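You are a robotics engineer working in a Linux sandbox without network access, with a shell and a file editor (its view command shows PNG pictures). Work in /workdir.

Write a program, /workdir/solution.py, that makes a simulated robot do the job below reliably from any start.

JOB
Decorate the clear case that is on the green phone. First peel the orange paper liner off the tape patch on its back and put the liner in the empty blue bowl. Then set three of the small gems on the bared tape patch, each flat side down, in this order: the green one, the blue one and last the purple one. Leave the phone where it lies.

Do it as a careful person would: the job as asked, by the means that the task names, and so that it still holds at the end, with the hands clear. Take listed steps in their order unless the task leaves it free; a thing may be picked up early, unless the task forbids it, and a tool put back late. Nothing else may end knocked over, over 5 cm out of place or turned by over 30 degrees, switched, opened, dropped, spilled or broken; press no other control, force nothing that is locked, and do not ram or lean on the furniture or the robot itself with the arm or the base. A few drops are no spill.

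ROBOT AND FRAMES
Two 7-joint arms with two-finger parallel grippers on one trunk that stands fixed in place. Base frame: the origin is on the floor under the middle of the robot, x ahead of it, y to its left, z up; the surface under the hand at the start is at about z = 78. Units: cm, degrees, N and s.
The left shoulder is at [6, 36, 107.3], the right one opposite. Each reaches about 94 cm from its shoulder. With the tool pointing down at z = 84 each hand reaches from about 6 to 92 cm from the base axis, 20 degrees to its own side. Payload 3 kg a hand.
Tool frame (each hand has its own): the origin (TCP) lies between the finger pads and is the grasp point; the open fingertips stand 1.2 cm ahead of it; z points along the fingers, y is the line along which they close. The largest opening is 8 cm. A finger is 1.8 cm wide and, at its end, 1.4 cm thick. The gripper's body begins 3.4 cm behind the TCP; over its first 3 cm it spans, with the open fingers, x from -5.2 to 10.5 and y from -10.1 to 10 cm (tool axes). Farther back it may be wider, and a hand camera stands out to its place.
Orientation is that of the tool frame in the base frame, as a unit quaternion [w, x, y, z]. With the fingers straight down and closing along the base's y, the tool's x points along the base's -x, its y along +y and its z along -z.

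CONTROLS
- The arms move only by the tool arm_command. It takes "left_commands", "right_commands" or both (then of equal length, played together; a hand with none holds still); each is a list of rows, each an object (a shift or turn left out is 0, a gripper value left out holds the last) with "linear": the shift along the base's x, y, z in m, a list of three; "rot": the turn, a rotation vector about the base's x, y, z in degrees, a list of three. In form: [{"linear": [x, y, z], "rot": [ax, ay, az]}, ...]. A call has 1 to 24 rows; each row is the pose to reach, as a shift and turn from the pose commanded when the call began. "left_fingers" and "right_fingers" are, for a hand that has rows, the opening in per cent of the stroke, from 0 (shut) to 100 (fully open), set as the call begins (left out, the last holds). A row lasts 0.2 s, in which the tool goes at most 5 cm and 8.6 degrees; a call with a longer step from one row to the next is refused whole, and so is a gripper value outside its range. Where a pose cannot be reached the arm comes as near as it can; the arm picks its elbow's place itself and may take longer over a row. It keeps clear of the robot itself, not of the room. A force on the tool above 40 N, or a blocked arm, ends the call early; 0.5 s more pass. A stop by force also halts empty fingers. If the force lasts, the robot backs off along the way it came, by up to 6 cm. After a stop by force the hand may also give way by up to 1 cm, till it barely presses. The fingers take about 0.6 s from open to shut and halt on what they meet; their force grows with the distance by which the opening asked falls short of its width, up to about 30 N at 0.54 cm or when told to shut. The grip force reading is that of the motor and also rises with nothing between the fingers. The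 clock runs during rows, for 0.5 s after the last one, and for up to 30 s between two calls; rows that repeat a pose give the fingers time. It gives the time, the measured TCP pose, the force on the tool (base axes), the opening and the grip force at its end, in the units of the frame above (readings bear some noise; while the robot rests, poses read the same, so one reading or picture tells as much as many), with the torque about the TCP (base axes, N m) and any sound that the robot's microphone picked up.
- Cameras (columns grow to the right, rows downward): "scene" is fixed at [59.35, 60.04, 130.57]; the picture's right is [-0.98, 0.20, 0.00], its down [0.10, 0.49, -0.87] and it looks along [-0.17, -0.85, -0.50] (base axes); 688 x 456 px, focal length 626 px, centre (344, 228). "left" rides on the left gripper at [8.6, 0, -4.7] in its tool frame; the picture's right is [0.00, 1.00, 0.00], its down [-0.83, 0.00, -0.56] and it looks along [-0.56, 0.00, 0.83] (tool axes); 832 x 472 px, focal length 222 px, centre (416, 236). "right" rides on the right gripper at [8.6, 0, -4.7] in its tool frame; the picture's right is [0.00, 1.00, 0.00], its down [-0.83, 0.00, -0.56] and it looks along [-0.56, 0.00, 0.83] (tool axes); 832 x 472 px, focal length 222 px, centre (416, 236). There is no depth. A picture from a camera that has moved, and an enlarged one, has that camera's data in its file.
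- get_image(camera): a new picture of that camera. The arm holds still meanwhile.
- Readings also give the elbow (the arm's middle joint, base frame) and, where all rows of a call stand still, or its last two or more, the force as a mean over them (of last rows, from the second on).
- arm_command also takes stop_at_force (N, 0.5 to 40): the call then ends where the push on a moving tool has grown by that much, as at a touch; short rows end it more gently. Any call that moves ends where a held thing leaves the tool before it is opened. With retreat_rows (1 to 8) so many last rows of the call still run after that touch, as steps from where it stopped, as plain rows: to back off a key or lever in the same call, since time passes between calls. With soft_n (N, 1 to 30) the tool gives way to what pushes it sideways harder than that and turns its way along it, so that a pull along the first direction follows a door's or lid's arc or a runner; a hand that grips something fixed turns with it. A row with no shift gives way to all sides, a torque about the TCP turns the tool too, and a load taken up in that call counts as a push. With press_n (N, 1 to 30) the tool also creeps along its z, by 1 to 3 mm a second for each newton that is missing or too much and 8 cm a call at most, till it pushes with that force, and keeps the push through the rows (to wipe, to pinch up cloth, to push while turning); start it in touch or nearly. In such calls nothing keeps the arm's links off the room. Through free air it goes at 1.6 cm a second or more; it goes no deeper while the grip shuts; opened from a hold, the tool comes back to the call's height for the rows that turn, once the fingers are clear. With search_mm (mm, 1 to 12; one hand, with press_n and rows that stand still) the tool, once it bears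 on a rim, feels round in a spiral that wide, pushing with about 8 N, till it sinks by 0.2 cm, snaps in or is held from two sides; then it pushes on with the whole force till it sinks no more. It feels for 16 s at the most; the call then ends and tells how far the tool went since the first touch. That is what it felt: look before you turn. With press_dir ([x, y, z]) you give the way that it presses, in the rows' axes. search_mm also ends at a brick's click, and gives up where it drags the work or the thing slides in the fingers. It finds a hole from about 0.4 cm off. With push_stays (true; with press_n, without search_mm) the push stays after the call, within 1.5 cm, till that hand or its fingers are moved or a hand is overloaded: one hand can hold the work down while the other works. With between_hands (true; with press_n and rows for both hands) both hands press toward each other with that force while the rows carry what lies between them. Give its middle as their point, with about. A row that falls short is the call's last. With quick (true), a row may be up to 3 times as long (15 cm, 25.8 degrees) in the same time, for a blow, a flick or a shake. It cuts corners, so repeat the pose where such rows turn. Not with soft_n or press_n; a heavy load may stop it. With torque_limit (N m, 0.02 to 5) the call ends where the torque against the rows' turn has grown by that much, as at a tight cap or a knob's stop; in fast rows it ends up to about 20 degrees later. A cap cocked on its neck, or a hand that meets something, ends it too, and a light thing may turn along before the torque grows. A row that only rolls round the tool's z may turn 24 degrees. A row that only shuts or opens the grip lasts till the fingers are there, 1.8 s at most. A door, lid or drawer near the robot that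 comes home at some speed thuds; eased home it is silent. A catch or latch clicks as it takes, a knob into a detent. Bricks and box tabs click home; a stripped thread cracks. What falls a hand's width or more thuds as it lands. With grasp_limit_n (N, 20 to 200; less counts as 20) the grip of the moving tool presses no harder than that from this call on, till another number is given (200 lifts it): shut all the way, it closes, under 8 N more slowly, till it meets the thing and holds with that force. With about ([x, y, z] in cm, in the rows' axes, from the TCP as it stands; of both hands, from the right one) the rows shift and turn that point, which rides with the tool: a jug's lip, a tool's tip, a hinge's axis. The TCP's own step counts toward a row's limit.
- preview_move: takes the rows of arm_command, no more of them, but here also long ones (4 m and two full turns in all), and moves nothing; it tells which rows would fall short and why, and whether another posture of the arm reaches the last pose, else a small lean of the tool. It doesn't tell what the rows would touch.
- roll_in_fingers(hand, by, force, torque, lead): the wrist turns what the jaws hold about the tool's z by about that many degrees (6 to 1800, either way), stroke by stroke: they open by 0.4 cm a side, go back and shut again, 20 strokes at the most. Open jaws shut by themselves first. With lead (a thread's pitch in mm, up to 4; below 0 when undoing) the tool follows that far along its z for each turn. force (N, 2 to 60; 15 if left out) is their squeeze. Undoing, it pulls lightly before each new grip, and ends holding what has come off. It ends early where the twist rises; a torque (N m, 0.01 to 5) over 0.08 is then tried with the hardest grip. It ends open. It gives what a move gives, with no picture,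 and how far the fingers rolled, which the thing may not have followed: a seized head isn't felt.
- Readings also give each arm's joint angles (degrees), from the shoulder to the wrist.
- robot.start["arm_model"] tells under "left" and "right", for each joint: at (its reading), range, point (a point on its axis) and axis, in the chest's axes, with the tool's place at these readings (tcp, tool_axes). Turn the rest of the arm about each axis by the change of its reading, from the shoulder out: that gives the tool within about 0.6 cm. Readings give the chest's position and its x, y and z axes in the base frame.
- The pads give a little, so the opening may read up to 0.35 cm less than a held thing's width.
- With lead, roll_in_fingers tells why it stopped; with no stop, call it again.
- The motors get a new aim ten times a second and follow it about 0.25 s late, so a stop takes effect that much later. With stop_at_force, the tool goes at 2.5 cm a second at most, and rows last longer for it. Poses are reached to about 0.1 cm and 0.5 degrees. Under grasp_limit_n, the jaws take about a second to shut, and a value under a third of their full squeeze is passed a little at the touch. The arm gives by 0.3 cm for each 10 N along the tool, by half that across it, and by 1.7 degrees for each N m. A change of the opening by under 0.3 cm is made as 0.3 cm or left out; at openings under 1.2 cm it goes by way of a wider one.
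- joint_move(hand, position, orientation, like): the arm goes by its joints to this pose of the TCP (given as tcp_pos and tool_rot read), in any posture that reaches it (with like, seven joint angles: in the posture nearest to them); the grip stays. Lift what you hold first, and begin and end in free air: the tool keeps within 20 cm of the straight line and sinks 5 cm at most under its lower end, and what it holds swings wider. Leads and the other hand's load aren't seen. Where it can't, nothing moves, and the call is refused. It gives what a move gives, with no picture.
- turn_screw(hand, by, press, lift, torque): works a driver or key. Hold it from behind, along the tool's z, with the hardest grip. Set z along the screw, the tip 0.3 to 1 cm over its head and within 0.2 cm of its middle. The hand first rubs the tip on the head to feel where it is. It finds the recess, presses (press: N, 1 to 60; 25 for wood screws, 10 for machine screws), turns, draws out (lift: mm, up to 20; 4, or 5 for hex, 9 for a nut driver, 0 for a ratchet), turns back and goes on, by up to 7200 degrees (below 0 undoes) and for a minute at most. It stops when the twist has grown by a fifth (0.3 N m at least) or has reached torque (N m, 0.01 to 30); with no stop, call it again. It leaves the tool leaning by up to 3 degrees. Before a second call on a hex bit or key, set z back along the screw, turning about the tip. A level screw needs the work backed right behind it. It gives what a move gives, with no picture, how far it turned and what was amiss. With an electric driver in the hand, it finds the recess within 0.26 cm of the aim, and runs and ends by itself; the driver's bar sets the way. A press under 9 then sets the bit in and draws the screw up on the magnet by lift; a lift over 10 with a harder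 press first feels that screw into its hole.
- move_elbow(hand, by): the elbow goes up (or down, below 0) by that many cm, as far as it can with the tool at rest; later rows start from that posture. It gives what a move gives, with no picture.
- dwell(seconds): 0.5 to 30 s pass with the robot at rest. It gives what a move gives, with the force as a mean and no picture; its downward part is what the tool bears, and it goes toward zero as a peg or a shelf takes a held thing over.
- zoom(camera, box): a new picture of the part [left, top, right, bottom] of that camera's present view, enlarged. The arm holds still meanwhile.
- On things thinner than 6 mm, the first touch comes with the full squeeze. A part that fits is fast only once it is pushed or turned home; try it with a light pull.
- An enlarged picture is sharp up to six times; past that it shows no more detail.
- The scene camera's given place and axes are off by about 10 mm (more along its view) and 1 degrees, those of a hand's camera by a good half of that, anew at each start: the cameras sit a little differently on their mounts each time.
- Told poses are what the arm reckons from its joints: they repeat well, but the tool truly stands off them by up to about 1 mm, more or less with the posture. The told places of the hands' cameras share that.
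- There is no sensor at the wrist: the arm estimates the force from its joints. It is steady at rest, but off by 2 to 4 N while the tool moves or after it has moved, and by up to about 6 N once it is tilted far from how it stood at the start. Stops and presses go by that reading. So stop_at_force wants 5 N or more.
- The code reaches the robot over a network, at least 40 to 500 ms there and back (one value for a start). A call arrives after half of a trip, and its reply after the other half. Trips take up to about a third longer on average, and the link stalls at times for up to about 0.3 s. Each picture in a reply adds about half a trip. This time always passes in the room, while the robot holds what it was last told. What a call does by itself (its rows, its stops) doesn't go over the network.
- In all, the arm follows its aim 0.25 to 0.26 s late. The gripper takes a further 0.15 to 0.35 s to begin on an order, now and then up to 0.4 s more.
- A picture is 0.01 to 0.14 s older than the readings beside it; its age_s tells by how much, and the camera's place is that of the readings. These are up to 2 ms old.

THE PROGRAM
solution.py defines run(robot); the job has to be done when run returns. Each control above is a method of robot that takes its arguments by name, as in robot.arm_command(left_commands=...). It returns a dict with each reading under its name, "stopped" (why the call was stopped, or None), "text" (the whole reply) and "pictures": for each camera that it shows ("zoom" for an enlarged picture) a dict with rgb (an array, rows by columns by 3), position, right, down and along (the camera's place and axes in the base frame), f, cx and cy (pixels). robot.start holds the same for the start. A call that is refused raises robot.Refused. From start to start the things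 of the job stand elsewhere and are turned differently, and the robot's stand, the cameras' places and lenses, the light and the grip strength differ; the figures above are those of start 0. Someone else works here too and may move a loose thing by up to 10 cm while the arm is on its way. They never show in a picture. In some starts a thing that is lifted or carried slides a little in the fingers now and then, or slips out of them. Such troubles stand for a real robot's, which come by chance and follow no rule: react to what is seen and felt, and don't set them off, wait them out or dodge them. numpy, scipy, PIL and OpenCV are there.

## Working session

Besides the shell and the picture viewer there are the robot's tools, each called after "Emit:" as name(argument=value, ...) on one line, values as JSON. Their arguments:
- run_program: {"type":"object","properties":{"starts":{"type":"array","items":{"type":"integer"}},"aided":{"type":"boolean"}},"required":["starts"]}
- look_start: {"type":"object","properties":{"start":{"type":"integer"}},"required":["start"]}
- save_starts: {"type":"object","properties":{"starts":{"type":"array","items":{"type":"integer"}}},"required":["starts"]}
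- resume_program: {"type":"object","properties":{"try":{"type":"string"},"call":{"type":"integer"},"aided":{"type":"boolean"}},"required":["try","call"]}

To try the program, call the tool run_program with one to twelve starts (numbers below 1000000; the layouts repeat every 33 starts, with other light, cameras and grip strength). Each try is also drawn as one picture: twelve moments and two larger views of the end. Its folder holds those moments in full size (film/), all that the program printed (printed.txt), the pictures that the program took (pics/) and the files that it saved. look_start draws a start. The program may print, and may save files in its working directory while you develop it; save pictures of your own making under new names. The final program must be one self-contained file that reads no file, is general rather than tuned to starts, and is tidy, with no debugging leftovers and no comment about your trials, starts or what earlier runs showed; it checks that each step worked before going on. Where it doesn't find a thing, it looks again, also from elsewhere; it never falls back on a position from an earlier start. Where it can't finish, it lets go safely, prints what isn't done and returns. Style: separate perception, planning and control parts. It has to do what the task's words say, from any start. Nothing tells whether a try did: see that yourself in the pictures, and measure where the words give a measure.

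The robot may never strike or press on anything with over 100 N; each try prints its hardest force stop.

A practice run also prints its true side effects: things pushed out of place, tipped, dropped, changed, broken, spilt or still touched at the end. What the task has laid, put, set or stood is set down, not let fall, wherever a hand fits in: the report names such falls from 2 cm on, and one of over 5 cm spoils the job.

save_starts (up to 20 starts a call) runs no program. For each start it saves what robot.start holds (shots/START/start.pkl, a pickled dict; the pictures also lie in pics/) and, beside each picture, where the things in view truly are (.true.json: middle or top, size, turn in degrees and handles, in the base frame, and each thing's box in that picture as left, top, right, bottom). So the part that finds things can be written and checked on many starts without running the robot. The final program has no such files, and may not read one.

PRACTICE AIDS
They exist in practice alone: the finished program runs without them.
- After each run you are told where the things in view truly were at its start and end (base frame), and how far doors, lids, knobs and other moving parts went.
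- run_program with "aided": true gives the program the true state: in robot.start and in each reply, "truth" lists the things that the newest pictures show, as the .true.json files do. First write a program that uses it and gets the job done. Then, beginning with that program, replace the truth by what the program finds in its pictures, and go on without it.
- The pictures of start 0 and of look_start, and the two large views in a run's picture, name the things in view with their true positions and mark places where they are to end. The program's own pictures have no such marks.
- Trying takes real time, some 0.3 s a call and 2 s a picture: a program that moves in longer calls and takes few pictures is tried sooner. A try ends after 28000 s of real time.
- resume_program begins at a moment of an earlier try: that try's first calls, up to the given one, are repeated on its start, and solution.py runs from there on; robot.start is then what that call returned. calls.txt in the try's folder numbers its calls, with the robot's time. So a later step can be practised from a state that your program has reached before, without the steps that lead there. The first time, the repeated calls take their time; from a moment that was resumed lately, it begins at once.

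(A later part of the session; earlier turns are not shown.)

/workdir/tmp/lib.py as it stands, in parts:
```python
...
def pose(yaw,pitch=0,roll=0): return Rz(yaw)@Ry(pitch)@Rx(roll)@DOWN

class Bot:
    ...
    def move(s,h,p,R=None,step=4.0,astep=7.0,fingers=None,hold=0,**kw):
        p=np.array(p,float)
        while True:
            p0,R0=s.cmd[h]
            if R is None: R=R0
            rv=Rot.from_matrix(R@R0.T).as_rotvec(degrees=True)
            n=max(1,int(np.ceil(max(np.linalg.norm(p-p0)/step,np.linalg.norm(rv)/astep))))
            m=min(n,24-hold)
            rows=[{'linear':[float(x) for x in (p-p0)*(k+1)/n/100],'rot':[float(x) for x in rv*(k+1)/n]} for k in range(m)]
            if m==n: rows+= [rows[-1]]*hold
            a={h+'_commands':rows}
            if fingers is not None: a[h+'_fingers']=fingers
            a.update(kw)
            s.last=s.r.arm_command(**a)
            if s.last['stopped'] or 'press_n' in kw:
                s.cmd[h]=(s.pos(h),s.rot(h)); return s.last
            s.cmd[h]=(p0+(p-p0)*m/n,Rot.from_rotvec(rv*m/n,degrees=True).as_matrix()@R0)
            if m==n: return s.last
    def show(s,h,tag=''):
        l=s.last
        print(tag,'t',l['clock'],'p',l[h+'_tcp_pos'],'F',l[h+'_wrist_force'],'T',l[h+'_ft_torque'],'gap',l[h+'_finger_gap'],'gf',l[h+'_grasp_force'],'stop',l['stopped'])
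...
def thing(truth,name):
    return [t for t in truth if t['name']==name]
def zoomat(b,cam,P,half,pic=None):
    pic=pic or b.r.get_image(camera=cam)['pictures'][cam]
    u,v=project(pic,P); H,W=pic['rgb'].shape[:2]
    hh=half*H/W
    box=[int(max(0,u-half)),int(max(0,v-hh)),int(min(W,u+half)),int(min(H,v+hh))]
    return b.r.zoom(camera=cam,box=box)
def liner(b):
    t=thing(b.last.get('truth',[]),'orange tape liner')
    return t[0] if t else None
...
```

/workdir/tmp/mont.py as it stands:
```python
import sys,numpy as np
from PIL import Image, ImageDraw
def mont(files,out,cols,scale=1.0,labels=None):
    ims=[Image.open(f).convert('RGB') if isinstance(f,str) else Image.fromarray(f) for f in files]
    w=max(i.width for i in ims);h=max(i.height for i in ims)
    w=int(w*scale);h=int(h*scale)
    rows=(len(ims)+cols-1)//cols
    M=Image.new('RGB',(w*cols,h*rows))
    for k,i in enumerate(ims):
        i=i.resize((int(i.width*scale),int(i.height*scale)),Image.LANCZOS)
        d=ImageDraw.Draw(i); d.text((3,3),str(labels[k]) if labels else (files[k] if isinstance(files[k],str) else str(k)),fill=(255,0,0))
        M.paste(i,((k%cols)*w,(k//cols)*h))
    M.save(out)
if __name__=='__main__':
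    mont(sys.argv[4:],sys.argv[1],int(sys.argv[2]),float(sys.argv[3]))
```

View /workdir/tmp/m1.png

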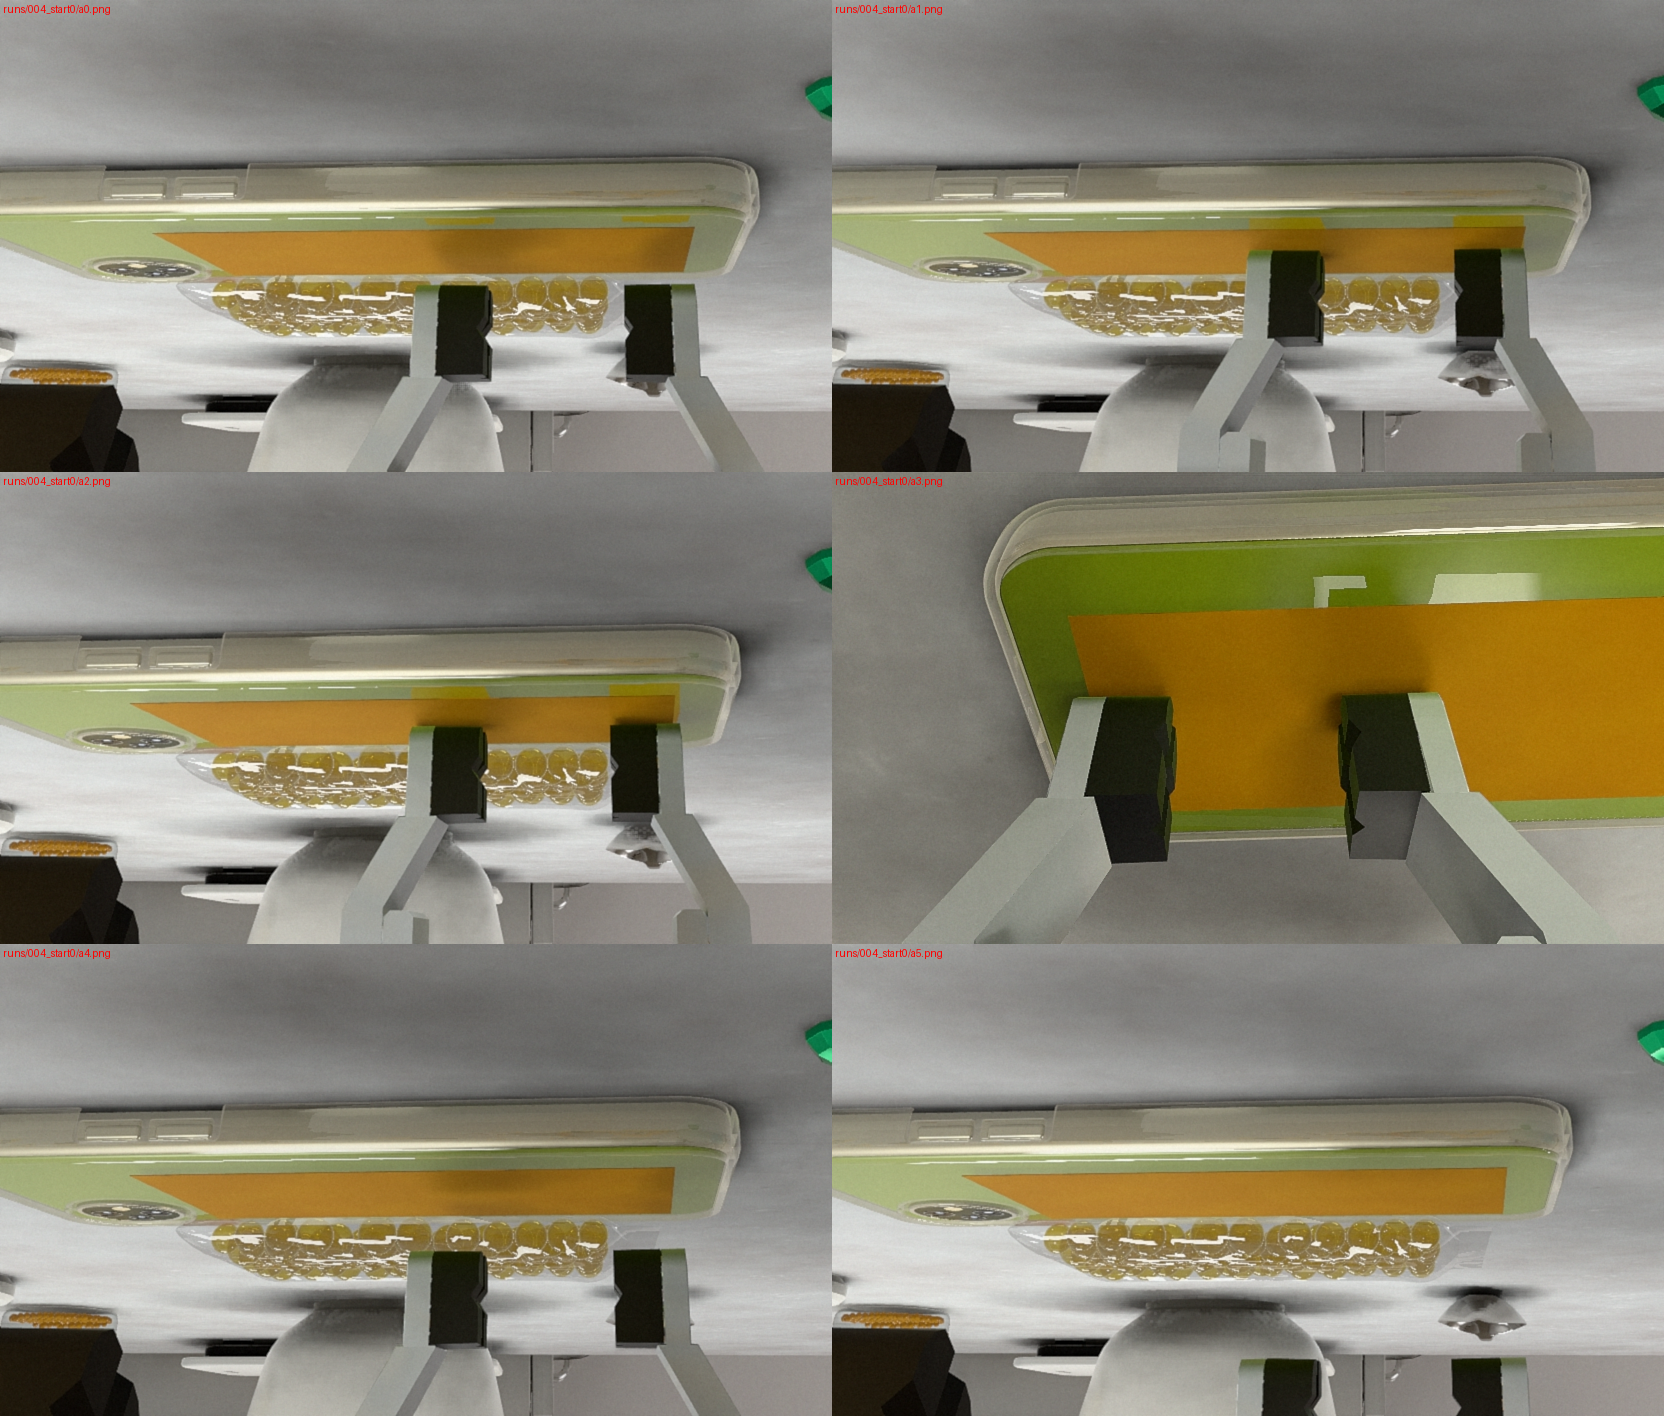

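```bash
cd /workdir && cat >> tmp/lib.py <<'E'
def rel(b,tag=''):
    tr=b.last.get('truth',[])
    L=thing(tr,'orange tape liner'); P=thing(tr,'phone')
    if L and P:
        L=L[0];P=P[0]
        print('    ',tag,'phone',P['centre'],P['yaw'],P['tilt'],'liner rel',(np.array(L['own_corners'])-P['centre']).round(1).tolist(),'top',L['top_z'],'open',L['lies_open'])
    return P
def snap(b,cam,P,half,name):
    if cam=='left' or not hasattr(b,'pc_'+cam): setattr(b,'pc_'+cam,b.r.get_image(camera=cam)['pictures'][cam])
    r=zoomat(b,cam,P,half,getattr(b,'pc_'+cam))
    im=r['pictures']['zoom']['rgb']
    Image.fromarray(im if cam=='scene' else im[::-1,::-1]).save(name+'.png')
    b.last['truth']=r.get('truth',[]); rel(b,name)
E
cat > tmp/e1.py <<'E'
def run(robot):
    b=Bot(robot)
    c=np.array([68.6,-0.1,79.0]); u=np.array([np.cos(np.radians(4)),np.sin(np.radians(4)),0])
    b.move('right',[68,-25,95],pose(90,-30))
    b.move('right',[68,-15,84],pose(90,-30))
    k=0
    for s in (-1,1):
        g=c+s*u*5.6
        b.move('left',g+[0,0,8],pose(-86),fingers=0)
        b.move('left',g+[0,0,1.7],pose(-86)); b.show('left')
        b.move('left',g+[0,0,0.5],step=0.05,stop_at_force=5); b.show('left','touch')
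        p=b.cmd['left'][0]
        b.move('left',p-[0,0,0.1],hold=3); b.show('left','press')
        snap(b,'right',c,80,f'a{k}');k+=1
        p=b.cmd['left'][0]
        for j in range(2):
            b.move('left',p-s*u*0.5*(j+1),step=0.05,hold=3); b.show('left','drag')
            snap(b,'right',c,80,f'a{k}');k+=1
        b.move('left',b.cmd['left'][0]+[0,0,3]); b.show('left','up')
        snap(b,'right',c,80,f'a{k}');k+=1
        c=np.array(liner(b)['centre'])
E
cat tmp/lib.py tmp/e1.py > solution.py
```

```text
(no output)
```

Emit:
run_program(starts=[0], aided=true)

```text
start 0: the program ran to its end; ended at 43 s after 25 calls; force stops 0; side effects: none; picture: runs/005_start0/film.png
truly, at the start (base frame, cm): orange tape liner middle [68.6, -0.1, 79.0], its own corners [[63.1, 2.1, 79.0], [63.5, -3.0, 79.0], [74.0, -2.2, 79.0], [73.6, 2.9, 79.0]], 100% lying open; soaking bowl middle [41.3, -10.8, 81.0], turned 66.0 degrees; flat-back gem middle [61.7, -8.4, 78.2], turned 21.0 degrees; taped case back top [68.7, 0.0, 79.0], turned -86.0 degrees; flat-back gem middle [39.6, 1.8, 78.2], turned 6.0 degrees; flat-back gem middle [55.6, -4.5, 78.2], turned -76.0 degrees; water bead pouch middle [69.7, 11.4, 78.6]; clear phone case middle [69.9, 0.1, 78.5], turned -86.0 degrees; phone middle [69.9, 0.1, 78.5], turned -86.0 degrees; denim phone case middle [72.0, -33.5, 78.9], turned -89.0 degrees; spoon middle [60.5, 36.0, 78.9], turned -82.0 degrees; yellow backdrop board middle [71.5, -38.5, 78.2], turned -91.0 degrees; denim pocket middle [67.2, -46.1, 78.6], its own corners [[63.0, -42.6, 78.5], [62.3, -48.6, 78.5], [67.2, -49.8, 78.8], [68.1, -42.6, 78.7]], 77% lying open; bead bowl middle [74.0, 36.0, 80.8], turned -90.0 degrees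; brass jeans button middle [77.0, -46.5, 78.6], turned -90.0 degrees; rubber hand roller middle [90.1, -2.1, 78.8], turned -86.0 degrees
truly, at the end (base frame, cm): orange tape liner middle [68.6, -0.1, 79.0], its own corners [[63.2, 2.0, 79.0], [63.6, -3.1, 79.0], [74.0, -2.3, 79.0], [73.6, 2.9, 79.0]], 100% lying open; soaking bowl middle [41.3, -10.8, 81.0], turned 66.0 degrees; flat-back gem middle [61.7, -8.4, 78.2], turned 21.0 degrees; taped case back top [68.7, -0.1, 79.0], turned -85.0 degrees; flat-back gem middle [39.6, 1.8, 78.2], turned 6.0 degrees; flat-back gem middle [55.6, -4.5, 78.2], turned -76.0 degrees; phone volume up key middle [74.0, -3.4, 78.5], slid to -0.0 (shut 0.0, open 0.0); volume up key cover middle [74.0, -3.6, 78.5], slid to -0.0 (shut 0.0, open 0.1); phone middle [69.9, 0.0, 78.5], turned -85.0 degrees; clear phone case middle [69.9, 0.0, 78.5], turned -85.0 degrees; phone volume down key middle [72.7, -3.5, 78.5], slid to -0.0 (shut 0.0, open 0.0); volume down key cover middle [72.7, -3.7, 78.5], slid to -0.0 (shut 0.0, open 0.1); water bead pouch middle [69.7, 11.4, 78.6]; rubber hand roller middle [90.1, -2.1, 78.8], turned -86.0 degrees; rubber roll middle [90.5, -8.5, 79.3], turned to 0.0 degrees (shut 0.0, open 360.0); denim phone case middle [72.0, -33.5, 78.9], turned -89.0 degrees
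truly, parts that move: rubber roll turns from 0 (shut) to 360 (open) degrees: 0 at the start, 0 to 0 on the way, 0 at the end; phone volume up key slides from 0 (shut) to 0 (open) mm: -0 at the start, -0 to -0 on the way, -0 at the end; phone volume down key slides from 0 (shut) to 0 (open) mm: -0 at the start, -0 to -0 on the way, -0 at the end; volume down key cover slides from 0 (shut) to 1 (open) mm: -0 at the start, -0 to -0 on the way, -0 at the end; volume up key cover slides from 0 (shut) to 1 (open) mm: -0 at the start, -0 to -0 on the way, -0 at the end
 [0.16, 0.04, 0.2] gap 0.0 gf 18.7 stop stopped in row 16 (left hand): the force on the tool changed by as much as was asked; the commanded pose now lies on the row's line, as far along as the tool got
press t 15.0 p [62.96, -0.51, 80.27] F [0.6, -0.8, 2.7] T [0.15, 0.02, 0.22] gap 0.0 gf 18.0 stop None
     a0 phone [69.9, 0.1, 78.5] -86.0 0 liner rel [[-6.7, 2.0, 0.5], [-6.4, -3.1, 0.5], [4.1, -2.3, 0.5], [3.7, 2.8, 0.5]] top 79.0 open 1.0
drag t 19.2 p [63.44, -0.48, 80.25] F [-0.9, 1.1, 4.4] T [-0.16, -0.22, 0.15] gap 0.0 gf 18.1 stop None
     a1 phone [70.2, 0.1, 78.5] -86.0 0 liner rel [[-6.7, 2.0, 0.5], [-6.3, -3.1, 0.5], [4.1, -2.3, 0.5], [3.7, 2.8, 0.5]] top 79.0 open 1.0
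drag t 23.2 p [64.02, -0.46, 80.25] F [-0.1, 0.3, 4.2] T [-0.04, 0.02, 0.01] gap 0.0 gf 18.6 stop None
     a2 phone [70.6, 0.1, 78.5] -85.0 0 liner rel [[-6.8, 2.0, 0.5], [-6.4, -3.1, 0.5], [4.1, -2.3, 0.5], [3.7, 2.8, 0.5]] top 79.0 open 1.0
up t 24.6 p [63.97, -0.39, 83.06] F [0.2, 0.9, -0.5] T [-0.04, -0.14, 0.14] gap 0.0 gf 18.0 stop None
     a3 phone [70.6, 0.1, 78.5] -85.0 0 liner rel [[-6.8, 2.0, 0.5], [-6.4, -3.1, 0.5], [4.1, -2.3, 0.5], [3.7, 2.8, 0.5]] top 79.0 open 1.0
 t 27.6 p [74.99, 0.42, 80.69] F [-0.2, -2.7, 1.5] T [0.33, -0.06, 0.06] gap 0.0 gf 18.6 stop None
touch t 31.5 p [74.97, 0.46, 80.26] F [1.5, -1.0, 1.0] T [0.22, 0.08, 0.29] gap 0.0 gf 18.7 stop stopped in row 16 (left hand): the force on the tool changed by as much as was asked; the commanded pose now lies on the row's line, as far along as the tool got
press t 33.0 p [74.98, 0.46, 80.26] F [2.2, -1.4, 2.8] T [0.23, 0.1, 0.29] gap 0.0 gf 18.4 stop None
     a4 phone [70.6, 0.1, 78.5] -85.0 0 liner rel [[-6.8, 2.0, 0.5], [-6.4, -3.1, 0.5], [4.1, -2.3, 0.5], [3.7, 2.8, 0.5]] top 79.0 open 1.0
drag t 37.0 p [74.44, 0.39, 80.25] F [1.2, 0.2, 3.1] T [0.12, 0.08, 0.18] gap 0.0 gf 18.3 stop None
     a5 phone [70.3, 0.0, 78.5] -85.0 0 liner rel [[-6.8, 2.0, 0.5], [-6.4, -3.1, 0.5], [4.0, -2.2, 0.5], [3.6, 2.9, 0.5]] top 79.0 open 1.0
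drag t 41.0 p [73.96, 0.4, 80.27] F [1.7, 0.6, 3.9] T [0.27, -0.05, -0.09] gap 0.0 gf 17.9 stop None
     a6 phone [69.9, 0.0, 78.5] -85.0 0 liner rel [[-6.7, 2.0, 0.5], [-6.3, -3.1, 0.5], [4.1, -2.3, 0.5], [3.7, 2.9, 0.5]] top 79.0 open 1.0
up t 42.6 p [73.92, 0.34, 83.13] F [0.9, 0.0, 0.2] T [0.09, 0.0, -0.02] gap 0.0 gf 18.7 stop None
     a7 phone [69.9, 0.0, 78.5] -85.0 0 liner rel [[-6.7, 2.0, 0.5], [-6.3, -3.1, 0.5], [4.1, -2.3, 0.5], [3.7, 2.9, 0.5]] top 79.0 open 1.0
```

```bash
cd /workdir && python3 tmp/mont.py tmp/m1.png 2 1 runs/005_start0/a{0,2,3,4,6,7}.png
```

```text
(no output)
```

View /workdir/tmp/m1.png

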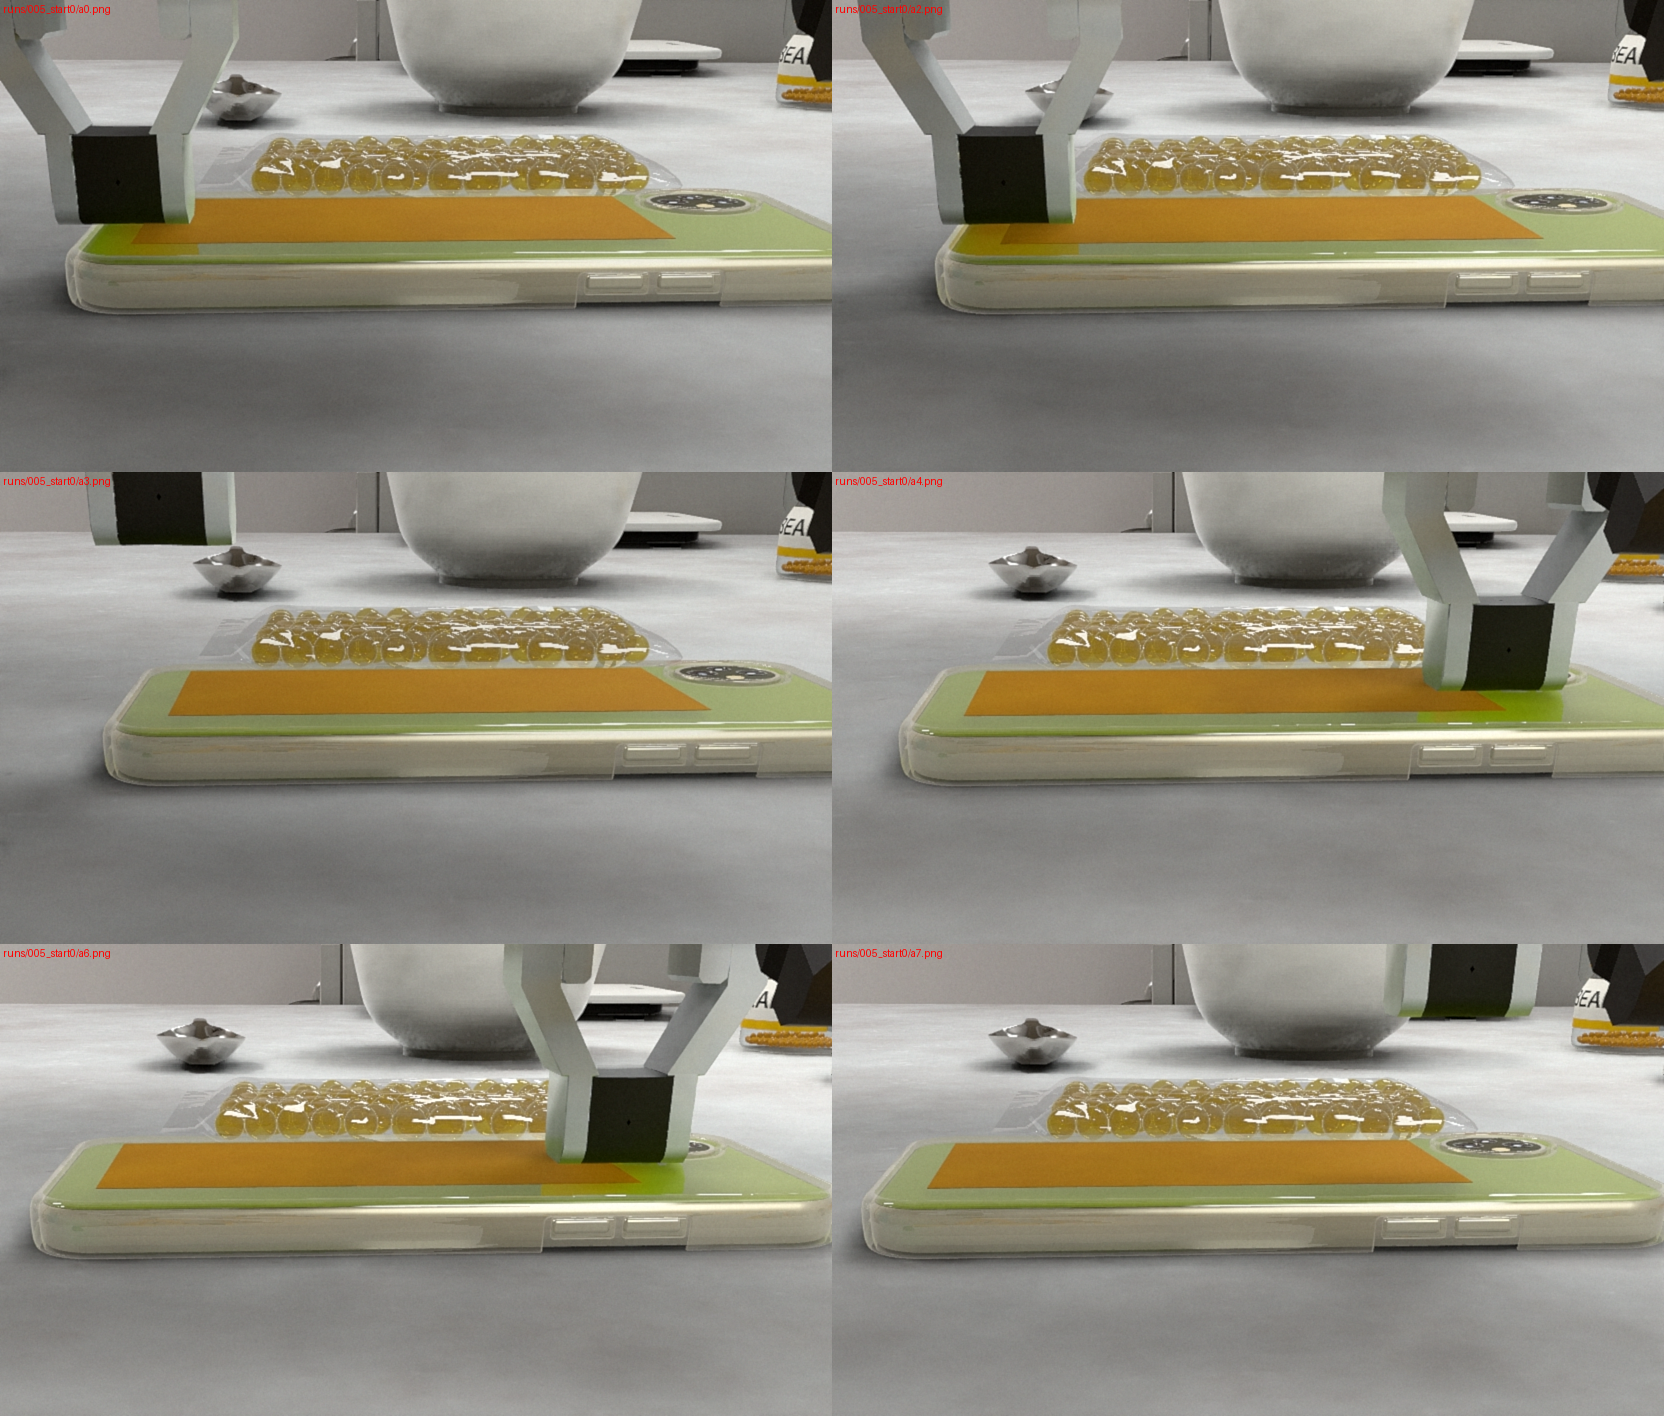

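```bash
cd /workdir && cat > tmp/e1.py <<'E'
def run(robot):
    b=Bot(robot)
    c=np.array([68.6,-0.1,79.0]); u=np.array([np.cos(np.radians(4)),np.sin(np.radians(4)),0]); v=np.array([-u[1],u[0],0])
    b.move('right',[68,-25,95],pose(90,-30))
    b.move('right',[68,-15,84],pose(90,-30))
    k=0
    for a,w,yaw,op in ((-4.6,0,-86,25),(4.6,-0.5,-86,25),(-4.6,-2,-86+45,25)):
        g=c+a*u+w*v
        b.move('left',g+[0,0,5],pose(yaw),fingers=op)
        b.move('left',g+[0,0,1.7]);
        b.move('left',g+[0,0,0.5],step=0.05,stop_at_force=5); b.show('left','touch')
        p=b.cmd['left'][0]
        b.move('left',p,hold=8,fingers=0,grasp_limit_n=20); b.show('left','shut')
        snap(b,'right',c,80,f'a{k}');k+=1
        b.move('left',b.cmd['left'][0]+[0,0,1],step=0.1); b.show('left','up')
        snap(b,'right',c,80,f'a{k}');k+=1
        b.move('left',b.cmd['left'][0],fingers=op,hold=3)
        b.move('left',b.cmd['left'][0]+[0,0,3])
        c=np.array(liner(b)['centre']) if liner(b) else c
E
cat tmp/lib.py tmp/e1.py > solution.py
```

```text
(no output)
```

Emit:
run_program(starts=[0], aided=true)

```text
start 0: the program ran to its end; ended at 53 s after 30 calls; force stops 1, the hardest at 68 N; side effects: none; picture: runs/006_start0/film.png
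truly, at the start (base frame, cm): orange tape liner middle [68.6, -0.1, 79.0], its own corners [[63.1, 2.1, 79.0], [63.5, -3.0, 79.0], [74.0, -2.2, 79.0], [73.6, 2.9, 79.0]], 100% lying open; soaking bowl middle [41.3, -10.8, 81.0], turned 66.0 degrees; flat-back gem middle [61.7, -8.4, 78.2], turned 21.0 degrees; taped case back top [68.7, 0.0, 79.0], turned -86.0 degrees; flat-back gem middle [39.6, 1.8, 78.2], turned 6.0 degrees; flat-back gem middle [55.6, -4.5, 78.2], turned -76.0 degrees; water bead pouch middle [69.7, 11.4, 78.6]; clear phone case middle [69.9, 0.1, 78.5], turned -86.0 degrees; phone middle [69.9, 0.1, 78.5], turned -86.0 degrees; denim phone case middle [72.0, -33.5, 78.9], turned -89.0 degrees; spoon middle [60.5, 36.0, 78.9], turned -82.0 degrees; yellow backdrop board middle [71.5, -38.5, 78.2], turned -91.0 degrees; denim pocket middle [67.2, -46.1, 78.6], its own corners [[63.0, -42.6, 78.5], [62.3, -48.6, 78.5], [67.2, -49.8, 78.8], [68.1, -42.6, 78.7]], 77% lying open; bead bowl middle [74.0, 36.0, 80.8], turned -90.0 degrees; brass jeans button middle [77.0, -46.5, 78.6], turned -90.0 degrees; rubber hand roller middle [90.1, -2.1, 78.8], turned -86.0 degrees
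truly, at the end (base frame, cm): orange tape liner middle [68.6, -0.1, 79.0], its own corners [[63.2, 2.0, 79.0], [63.6, -3.1, 79.0], [74.0, -2.2, 79.0], [73.6, 2.9, 79.0]], 100% lying open; soaking bowl middle [41.3, -10.8, 81.0], turned 66.0 degrees; flat-back gem middle [61.7, -8.4, 78.2], turned 21.0 degrees; taped case back top [68.7, -0.1, 79.0], turned -85.0 degrees; flat-back gem middle [39.6, 1.8, 78.2], turned 6.0 degrees; flat-back gem middle [55.6, -4.5, 78.2], turned -76.0 degrees; clear phone case middle [69.9, 0.0, 78.5], turned -85.0 degrees; phone middle [69.9, 0.0, 78.5], turned -85.0 degrees; phone volume down key middle [72.7, -3.5, 78.5], slid to -0.0 (shut 0.0, open 0.0); volume down key cover middle [72.7, -3.7, 78.5], slid to -0.0 (shut 0.0, open 0.1); phone volume up key middle [74.0, -3.4, 78.5], slid to -0.0 (shut 0.0, open 0.0); volume up key cover middle [74.0, -3.6, 78.5], slid to -0.0 (shut 0.0, open 0.1); water bead pouch middle [69.7, 11.4, 78.6]; denim phone case middle [72.0, -33.5, 78.9], turned -89.0 degrees; rubber roll middle [90.5, -8.5, 79.3], turned to 0.0 degrees (shut 0.0, open 360.0); yellow backdrop board middle [71.5, -38.5, 78.2], turned -91.0 degrees
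truly, parts that move: rubber roll turns from 0 (shut) to 360 (open) degrees: 0 at the start, 0 to 0 on the way, 0 at the end; phone volume down key slides from 0 (shut) to 0 (open) mm: -0 at the start, -0 to -0 on the way, -0 at the end; volume down key cover slides from 0 (shut) to 1 (open) mm: -0 at the start, -0 to -0 on the way, -0 at the end; phone volume up key slides from 0 (shut) to 0 (open) mm: -0 at the start, -0 to -0 on the way, -0 at the end; volume up key cover slides from 0 (shut) to 1 (open) mm: -0 at the start, -0 to -0 on the way, -0 at the end
touch t 12.9 p [63.98, -0.38, 80.27] F [0.1, -0.5, 2.8] T [0.16, 0.03, 0.23] gap 1.98 gf 0.1 stop stopped in row 14 (left hand): the force on the tool changed by as much as was asked; the commanded pose now lies on the row's line, as far along as the tool got
shut t 14.0 p [64.12, -0.41, 80.42] F [0.8, -0.4, 0.3] T [0.07, -0.04, 0.03] gap 1.41 gf 0.1 stop stopped in row 1 (left hand): the force on the tool passed its limit at 68 N (the readings are from after the stop); the commanded pose is now the measured one
     a0 phone [69.9, 0.0, 78.5] -85.0 0 liner rel [[-6.7, 2.0, 0.5], [-6.3, -3.1, 0.5], [4.1, -2.2, 0.5], [3.7, 2.9, 0.5]] top 79.0 open 1.0
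up t 17.5 p [64.14, -0.44, 81.47] F [0.3, -0.8, 0.0] T [0.17, 0.03, 0.15] gap 1.67 gf 0.1 stop None
     a1 phone [69.9, 0.0, 78.5] -85.0 0 liner rel [[-6.7, 2.0, 0.5], [-6.3, -3.1, 0.5], [4.1, -2.2, 0.5], [3.7, 2.9, 0.5]] top 79.0 open 1.0
touch t 27.4 p [73.26, -0.3, 80.36] F [-0.4, 0.1, 1.6] T [-0.02, -0.08, 0.17] gap 1.98 gf 0.2 stop stopped in row 20 (left hand): the force on the tool changed by as much as was asked; the commanded pose now lies on the row's line, as far along as the tool got
shut t 30.5 p [73.26, -0.33, 80.38] F [-0.1, -0.4, 0.4] T [0.12, -0.04, 0.23] gap 0.0 gf 0.0 stop None
     a2 phone [69.9, 0.0, 78.5] -85.0 0 liner rel [[-6.7, 2.0, 0.5], [-6.3, -3.1, 0.5], [4.1, -2.2, 0.5], [3.7, 2.9, 0.5]] top 79.0 open 1.0
up t 33.9 p [73.2, -0.32, 81.34] F [0.8, -1.1, 1.3] T [0.21, -0.05, 0.05] gap 0.0 gf 0.0 stop None
     a3 phone [69.9, 0.0, 78.5] -85.0 0 liner rel [[-6.7, 2.0, 0.5], [-6.3, -3.1, 0.5], [4.1, -2.2, 0.5], [3.7, 2.9, 0.5]] top 79.0 open 1.0
touch t 42.9 p [64.1, -2.43, 80.35] F [1.6, -1.2, 0.9] T [0.05, 0.12, 0.19] gap 2.01 gf 0.1 stop stopped in row 10 (left hand): the force on the tool changed by as much as was asked; the commanded pose now lies on the row's line, as far along as the tool got
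shut t 46.0 p [64.12, -2.42, 80.35] F [0.6, -1.3, 0.7] T [0.2, -0.1, 0.25] gap 0.04 gf 0.1 stop None
     a4 phone [69.9, 0.0, 78.5] -85.0 0 liner rel [[-6.7, 2.0, 0.5], [-6.3, -3.1, 0.5], [4.1, -2.2, 0.5], [3.7, 2.9, 0.5]] top 79.0 open 1.0
up t 49.3 p [64.08, -2.39, 81.34] F [0.1, -1.0, 0.1] T [0.1, -0.14, 0.15] gap 0.04 gf 0.2 stop None
     a5 phone [69.9, 0.0, 78.5] -85.0 0 liner rel [[-6.7, 2.0, 0.5], [-6.3, -3.1, 0.5], [4.1, -2.2, 0.5], [3.7, 2.9, 0.5]] top 79.0 open 1.0
```

```bash
cd /workdir && cat > tmp/e1.py <<'E'
def run(robot):
    b=Bot(robot)
    c=np.array([68.6,-0.1,79.0]); u=np.array([np.cos(np.radians(4)),np.sin(np.radians(4)),0]); v=np.array([-u[1],u[0],0])
    b.move('left',[55,15,100])
    h=c+7.6*u-1.0*v
    b.move('right',[60,-20,100],pose(-90),fingers=0)
    b.move('right',h+[0,0,8],pose(-176)); b.show('right')
    b.move('right',h+[0,0,1.8]); b.show('right')
    b.move('right',h+[0,0,0.5],step=0.1,stop_at_force=5); b.show('right')
    b.move('right',b.cmd['right'][0],hold=6,press_n=20,push_stays=True); b.show('right')
    k=0
    g=c-4.8*u
    b.move('left',g+[-5,0,8],pose(4),fingers=0)
    b.move('left',g+[0,0,1.7]); b.show('left')
    b.move('left',g+[0,0,0.5],step=0.05,stop_at_force=5); b.show('left','touch')
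    p=b.cmd['left'][0]
    b.move('left',p-[0,0,0.2],hold=3); b.show('left','press')
    snap(b,'left',g,140,f'a{k}');k+=1
    p=b.cmd['left'][0]
    for j in range(4):
        b.move('left',p+u*0.4*(j+1),step=0.05,hold=3); b.show('left','drag');b.show('right')
        snap(b,'left',g,140,f'a{k}');k+=1
    b.move('left',b.cmd['left'][0]+[-2,0,3]); b.show('left','up')
    snap(b,'left',g,140,f'a{k}');k+=1
E
cat tmp/lib.py tmp/e1.py > solution.py
```

```text
(no output)
```

Emit:
run_program(starts=[0], aided=true)

```text
start 0: the program ran to its end; ended at 41 s after 28 calls; force stops 0; side effects: none; picture: runs/007_start0/film.png
truly, at the start (base frame, cm): orange tape liner middle [68.6, -0.1, 79.0], its own corners [[63.1, 2.1, 79.0], [63.5, -3.0, 79.0], [74.0, -2.2, 79.0], [73.6, 2.9, 79.0]], 100% lying open; soaking bowl middle [41.3, -10.8, 81.0], turned 66.0 degrees; flat-back gem middle [61.7, -8.4, 78.2], turned 21.0 degrees; taped case back top [68.7, 0.0, 79.0], turned -86.0 degrees; flat-back gem middle [39.6, 1.8, 78.2], turned 6.0 degrees; flat-back gem middle [55.6, -4.5, 78.2], turned -76.0 degrees; water bead pouch middle [69.7, 11.4, 78.6]; clear phone case middle [69.9, 0.1, 78.5], turned -86.0 degrees; phone middle [69.9, 0.1, 78.5], turned -86.0 degrees; denim phone case middle [72.0, -33.5, 78.9], turned -89.0 degrees; spoon middle [60.5, 36.0, 78.9], turned -82.0 degrees; yellow backdrop board middle [71.5, -38.5, 78.2], turned -91.0 degrees; denim pocket middle [67.2, -46.1, 78.6], its own corners [[63.0, -42.6, 78.5], [62.3, -48.6, 78.5], [67.2, -49.8, 78.8], [68.1, -42.6, 78.7]], 77% lying open; bead bowl middle [74.0, 36.0, 80.8], turned -90.0 degrees; brass jeans button middle [77.0, -46.5, 78.6], turned -90.0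 degrees; rubber hand roller middle [90.1, -2.1, 78.8], turned -86.0 degrees
truly, at the end (base frame, cm): orange tape liner middle [68.6, -0.1, 79.0], its own corners [[63.1, 2.1, 79.0], [63.5, -3.0, 79.0], [74.0, -2.2, 79.0], [73.6, 2.9, 79.0]], 100% lying open; soaking bowl middle [41.3, -10.8, 81.0], turned 66.0 degrees; flat-back gem middle [61.7, -8.4, 78.2], turned 21.0 degrees; taped case back top [68.7, 0.0, 79.0], turned -86.0 degrees; flat-back gem middle [39.6, 1.8, 78.2], turned 6.0 degrees; flat-back gem middle [55.6, -4.5, 78.2], turned -76.0 degrees; clear phone case middle [69.9, 0.1, 78.5], turned -86.0 degrees; phone middle [69.9, 0.1, 78.5], turned -86.0 degrees; phone power key middle [73.0, 4.0, 78.5], slid to -0.0 (shut 0.0, open 0.0); water bead pouch middle [69.7, 11.4, 78.6]; rubber roll middle [90.5, -8.5, 79.3], turned to 0.0 degrees (shut 0.0, open 360.0); denim phone case middle [72.0, -33.5, 78.9], turned -89.0 degrees; rubber hand roller middle [90.1, -2.1, 78.8], turned -86.0 degrees; spoon middle [60.5, 36.0, 78.9], turned -82.0 degrees; flat-back gem middle [92.1, -18.1, 78.6], turned -39.0 degrees; gem dish middle [93.5, -20.0, 78.7], turned -90.0 degrees
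truly, parts that move: rubber roll turns from 0 (shut) to 360 (open) degrees: 0 at the start, 0 to 0 on the way, 0 at the end; phone power key slides from 0 (shut) to 0 (open) mm: -0 at the start, -0 to -0 on the way, -0 at the end; power key cover slides from 0 (shut) to 1 (open) mm: -0 at the start, -0 to -0 on the way, -0 at the end
 t 7.9 p [68.11, -10.39, 93.52] F [0.2, -0.5, 0.2] T [0.22, -0.04, -0.04] gap 0.0 gf 18.0 stop None
 t 9.5 p [68.15, -10.29, 92.34] F [0.1, -1.0, -0.3] T [0.25, -0.08, 0.18] gap 0.0 gf 18.6 stop None
 t 12.6 p [68.14, -10.32, 91.54] F [0.2, -0.4, 0.3] T [0.25, -0.01, 0.11] gap 0.0 gf 18.4 stop None
 t 13.5 p [68.15, -10.34, 91.33] F [0.1, -0.1, 0.7] T [0.19, 0.01, 0.08] gap 0.0 gf 18.4 stop None
 t 15.7 p [55.01, 15.02, 100.01] F [1.0, -0.4, 0.0] T [0.2, 0.01, 0.1] gap 0.0 gf 23.8 stop None
touch t 22.1 p [54.97, 15.01, 98.89] F [1.2, -1.0, -0.3] T [0.24, 0.02, 0.22] gap 0.0 gf 23.5 stop None
press t 23.6 p [54.99, 15.01, 98.64] F [0.3, -0.4, 1.3] T [0.1, -0.06, 0.17] gap 0.0 gf 23.5 stop None
     a0 phone [69.9, 0.1, 78.5] -86.0 0 liner rel [[-6.8, 2.0, 0.5], [-6.4, -3.1, 0.5], [4.1, -2.3, 0.5], [3.7, 2.8, 0.5]] top 79.0 open 1.0
drag t 27.3 p [55.35, 15.07, 98.65] F [0.8, -0.8, 0.9] T [0.1, -0.01, 0.05] gap 0.0 gf 23.4 stop None
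 t 27.3 p [68.14, -10.32, 89.94] F [-0.6, -1.6, 0.4] T [0.47, -0.01, 0.06] gap 0.0 gf 18.1 stop None
     a1 phone [69.9, 0.1, 78.5] -86.0 0 liner rel [[-6.8, 2.0, 0.5], [-6.4, -3.1, 0.5], [4.1, -2.3, 0.5], [3.7, 2.8, 0.5]] top 79.0 open 1.0
drag t 31.0 p [55.79, 15.09, 98.67] F [0.2, -1.0, 0.8] T [0.22, -0.02, 0.02] gap 0.0 gf 23.3 stop None
 t 31.0 p [68.14, -10.32, 89.94] F [-0.6, -1.4, 0.3] T [0.45, -0.01, 0.06] gap 0.0 gf 18.2 stop None
     a2 phone [69.9, 0.1, 78.5] -86.0 0 liner rel [[-6.8, 2.0, 0.5], [-6.4, -3.1, 0.5], [4.1, -2.3, 0.5], [3.7, 2.8, 0.5]] top 79.0 open 1.0
drag t 35.1 p [56.19, 15.13, 98.65] F [1.0, 0.0, 1.0] T [-0.08, 0.05, 0.26] gap 0.0 gf 23.2 stop None
 t 35.1 p [68.14, -10.32, 89.94] F [-0.7, -1.6, 0.2] T [0.47, -0.02, 0.06] gap 0.0 gf 18.4 stop None
     a3 phone [69.9, 0.1, 78.5] -86.0 0 liner rel [[-6.8, 2.0, 0.5], [-6.4, -3.1, 0.5], [4.1, -2.3, 0.5], [3.7, 2.8, 0.5]] top 79.0 open 1.0
drag t 38.9 p [56.6, 15.15, 98.64] F [0.3, -0.2, 1.2] T [0.02, -0.08, 0.13] gap 0.0 gf 22.9 stop None
 t 38.9 p [68.14, -10.32, 89.94] F [-0.6, -1.4, 0.3] T [0.45, -0.01, 0.06] gap 0.0 gf 18.0 stop None
     a4 phone [69.9, 0.1, 78.5] -86.0 0 liner rel [[-6.8, 2.0, 0.5], [-6.4, -3.1, 0.5], [4.1, -2.3, 0.5], [3.7, 2.8, 0.5]] top 79.0 open 1.0
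up t 40.6 p [56.33, 15.11, 99.07] F [0.9, -0.2, 1.4] T [0.16, -0.05, -0.04] gap 0.0 gf 22.8 stop None
     a5 phone [69.9, 0.1, 78.5] -86.0 0 liner rel [[-6.8, 2.0, 0.5], [-6.4, -3.1, 0.5], [4.1, -2.3, 0.5], [3.7, 2.8, 0.5]] top 79.0 open 1.0
```

View /workdir/runs/007_start0/film/06_22s.png

```text
The path /workdir/runs/007_start0/film/06_22s.png does not exist. Please provide a valid path.
```

```bash
cd /workdir && ls runs/007_start0/film; cat runs/007_start0/calls.txt | head -12
```

```text
00_0s.png
01_8s.png
02_8s.png
03_14s.png
04_21s.png
05_21s.png
06_27s.png
07_27s.png
08_35s.png
09_41s.png
10_41s.png
11_41s.png
1 1.1 s arm_command
2 4.4 s arm_command
3 7.9 s arm_command
4 9.5 s arm_command
5 12.6 s arm_command
6 13.5 s arm_command
7 14.8 s arm_command
8 15.7 s arm_command
9 21.2 s arm_command
10 22.1 s arm_command
11 23.6 s arm_command
12 23.7 s get_image
```

```bash
cd /workdir && python3 tmp/mont.py tmp/m1.png 2 1 runs/007_start0/film/{01_8s,03_14s}.png
```

```text
(no output)
```

View /workdir/tmp/m1.png

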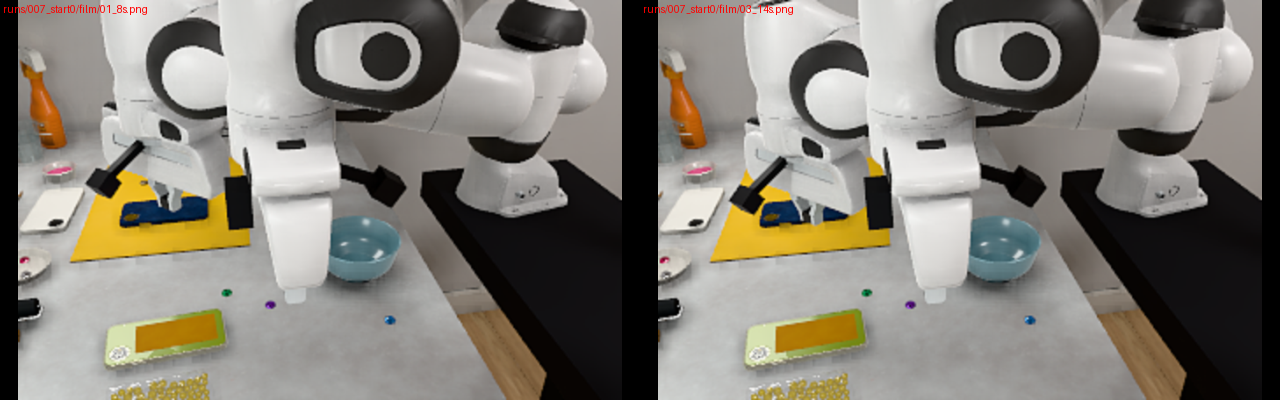

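```bash
cd /workdir && python3 - <<'E'
s=open('tmp/lib.py').read()
s=s.replace("""            if s.last['stopped'] or 'press_n' in kw:""","""            extra=[l for l in s.last['text'].split('\\n') if not l.startswith(('clock','left_','right_','chest','left joints','right joints'))]
            if extra and not s.last['stopped']: print('  NOTE',extra)
            if s.last['stopped'] or 'press_n' in kw or extra:""")
open('tmp/lib.py','w').write(s)
E
cat > tmp/e1.py <<'E'
def run(robot):
    b=Bot(robot)
    c=np.array([68.6,-0.1,79.0]); u=np.array([np.cos(np.radians(4)),np.sin(np.radians(4)),0]); v=np.array([-u[1],u[0],0])
    b.move('left',[55,15,100])
    h=c+7.6*u-1.0*v
    b.move('right',[60,-20,100],pose(-90),fingers=0); print(b.last['text'])
    b.move('right',h+[0,0,8],pose(-176)); print(b.last['text'])
    b.move('left',[55,35,100]); print(b.last['text'])
    b.move('right',h+[0,0,8],pose(-176)); print(b.last['text'])
    b.move('right',h+[0,0,3],pose(-176)); print(b.last['text'])
    g=c-4.8*u
    b.move('left',g+[-15,0,8],pose(4),fingers=0);print(b.last['text'])
    b.move('left',g+[0,0,3]); print(b.last['text'])
E
cat tmp/lib.py tmp/e1.py > solution.py
```

```text
(no output)
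```

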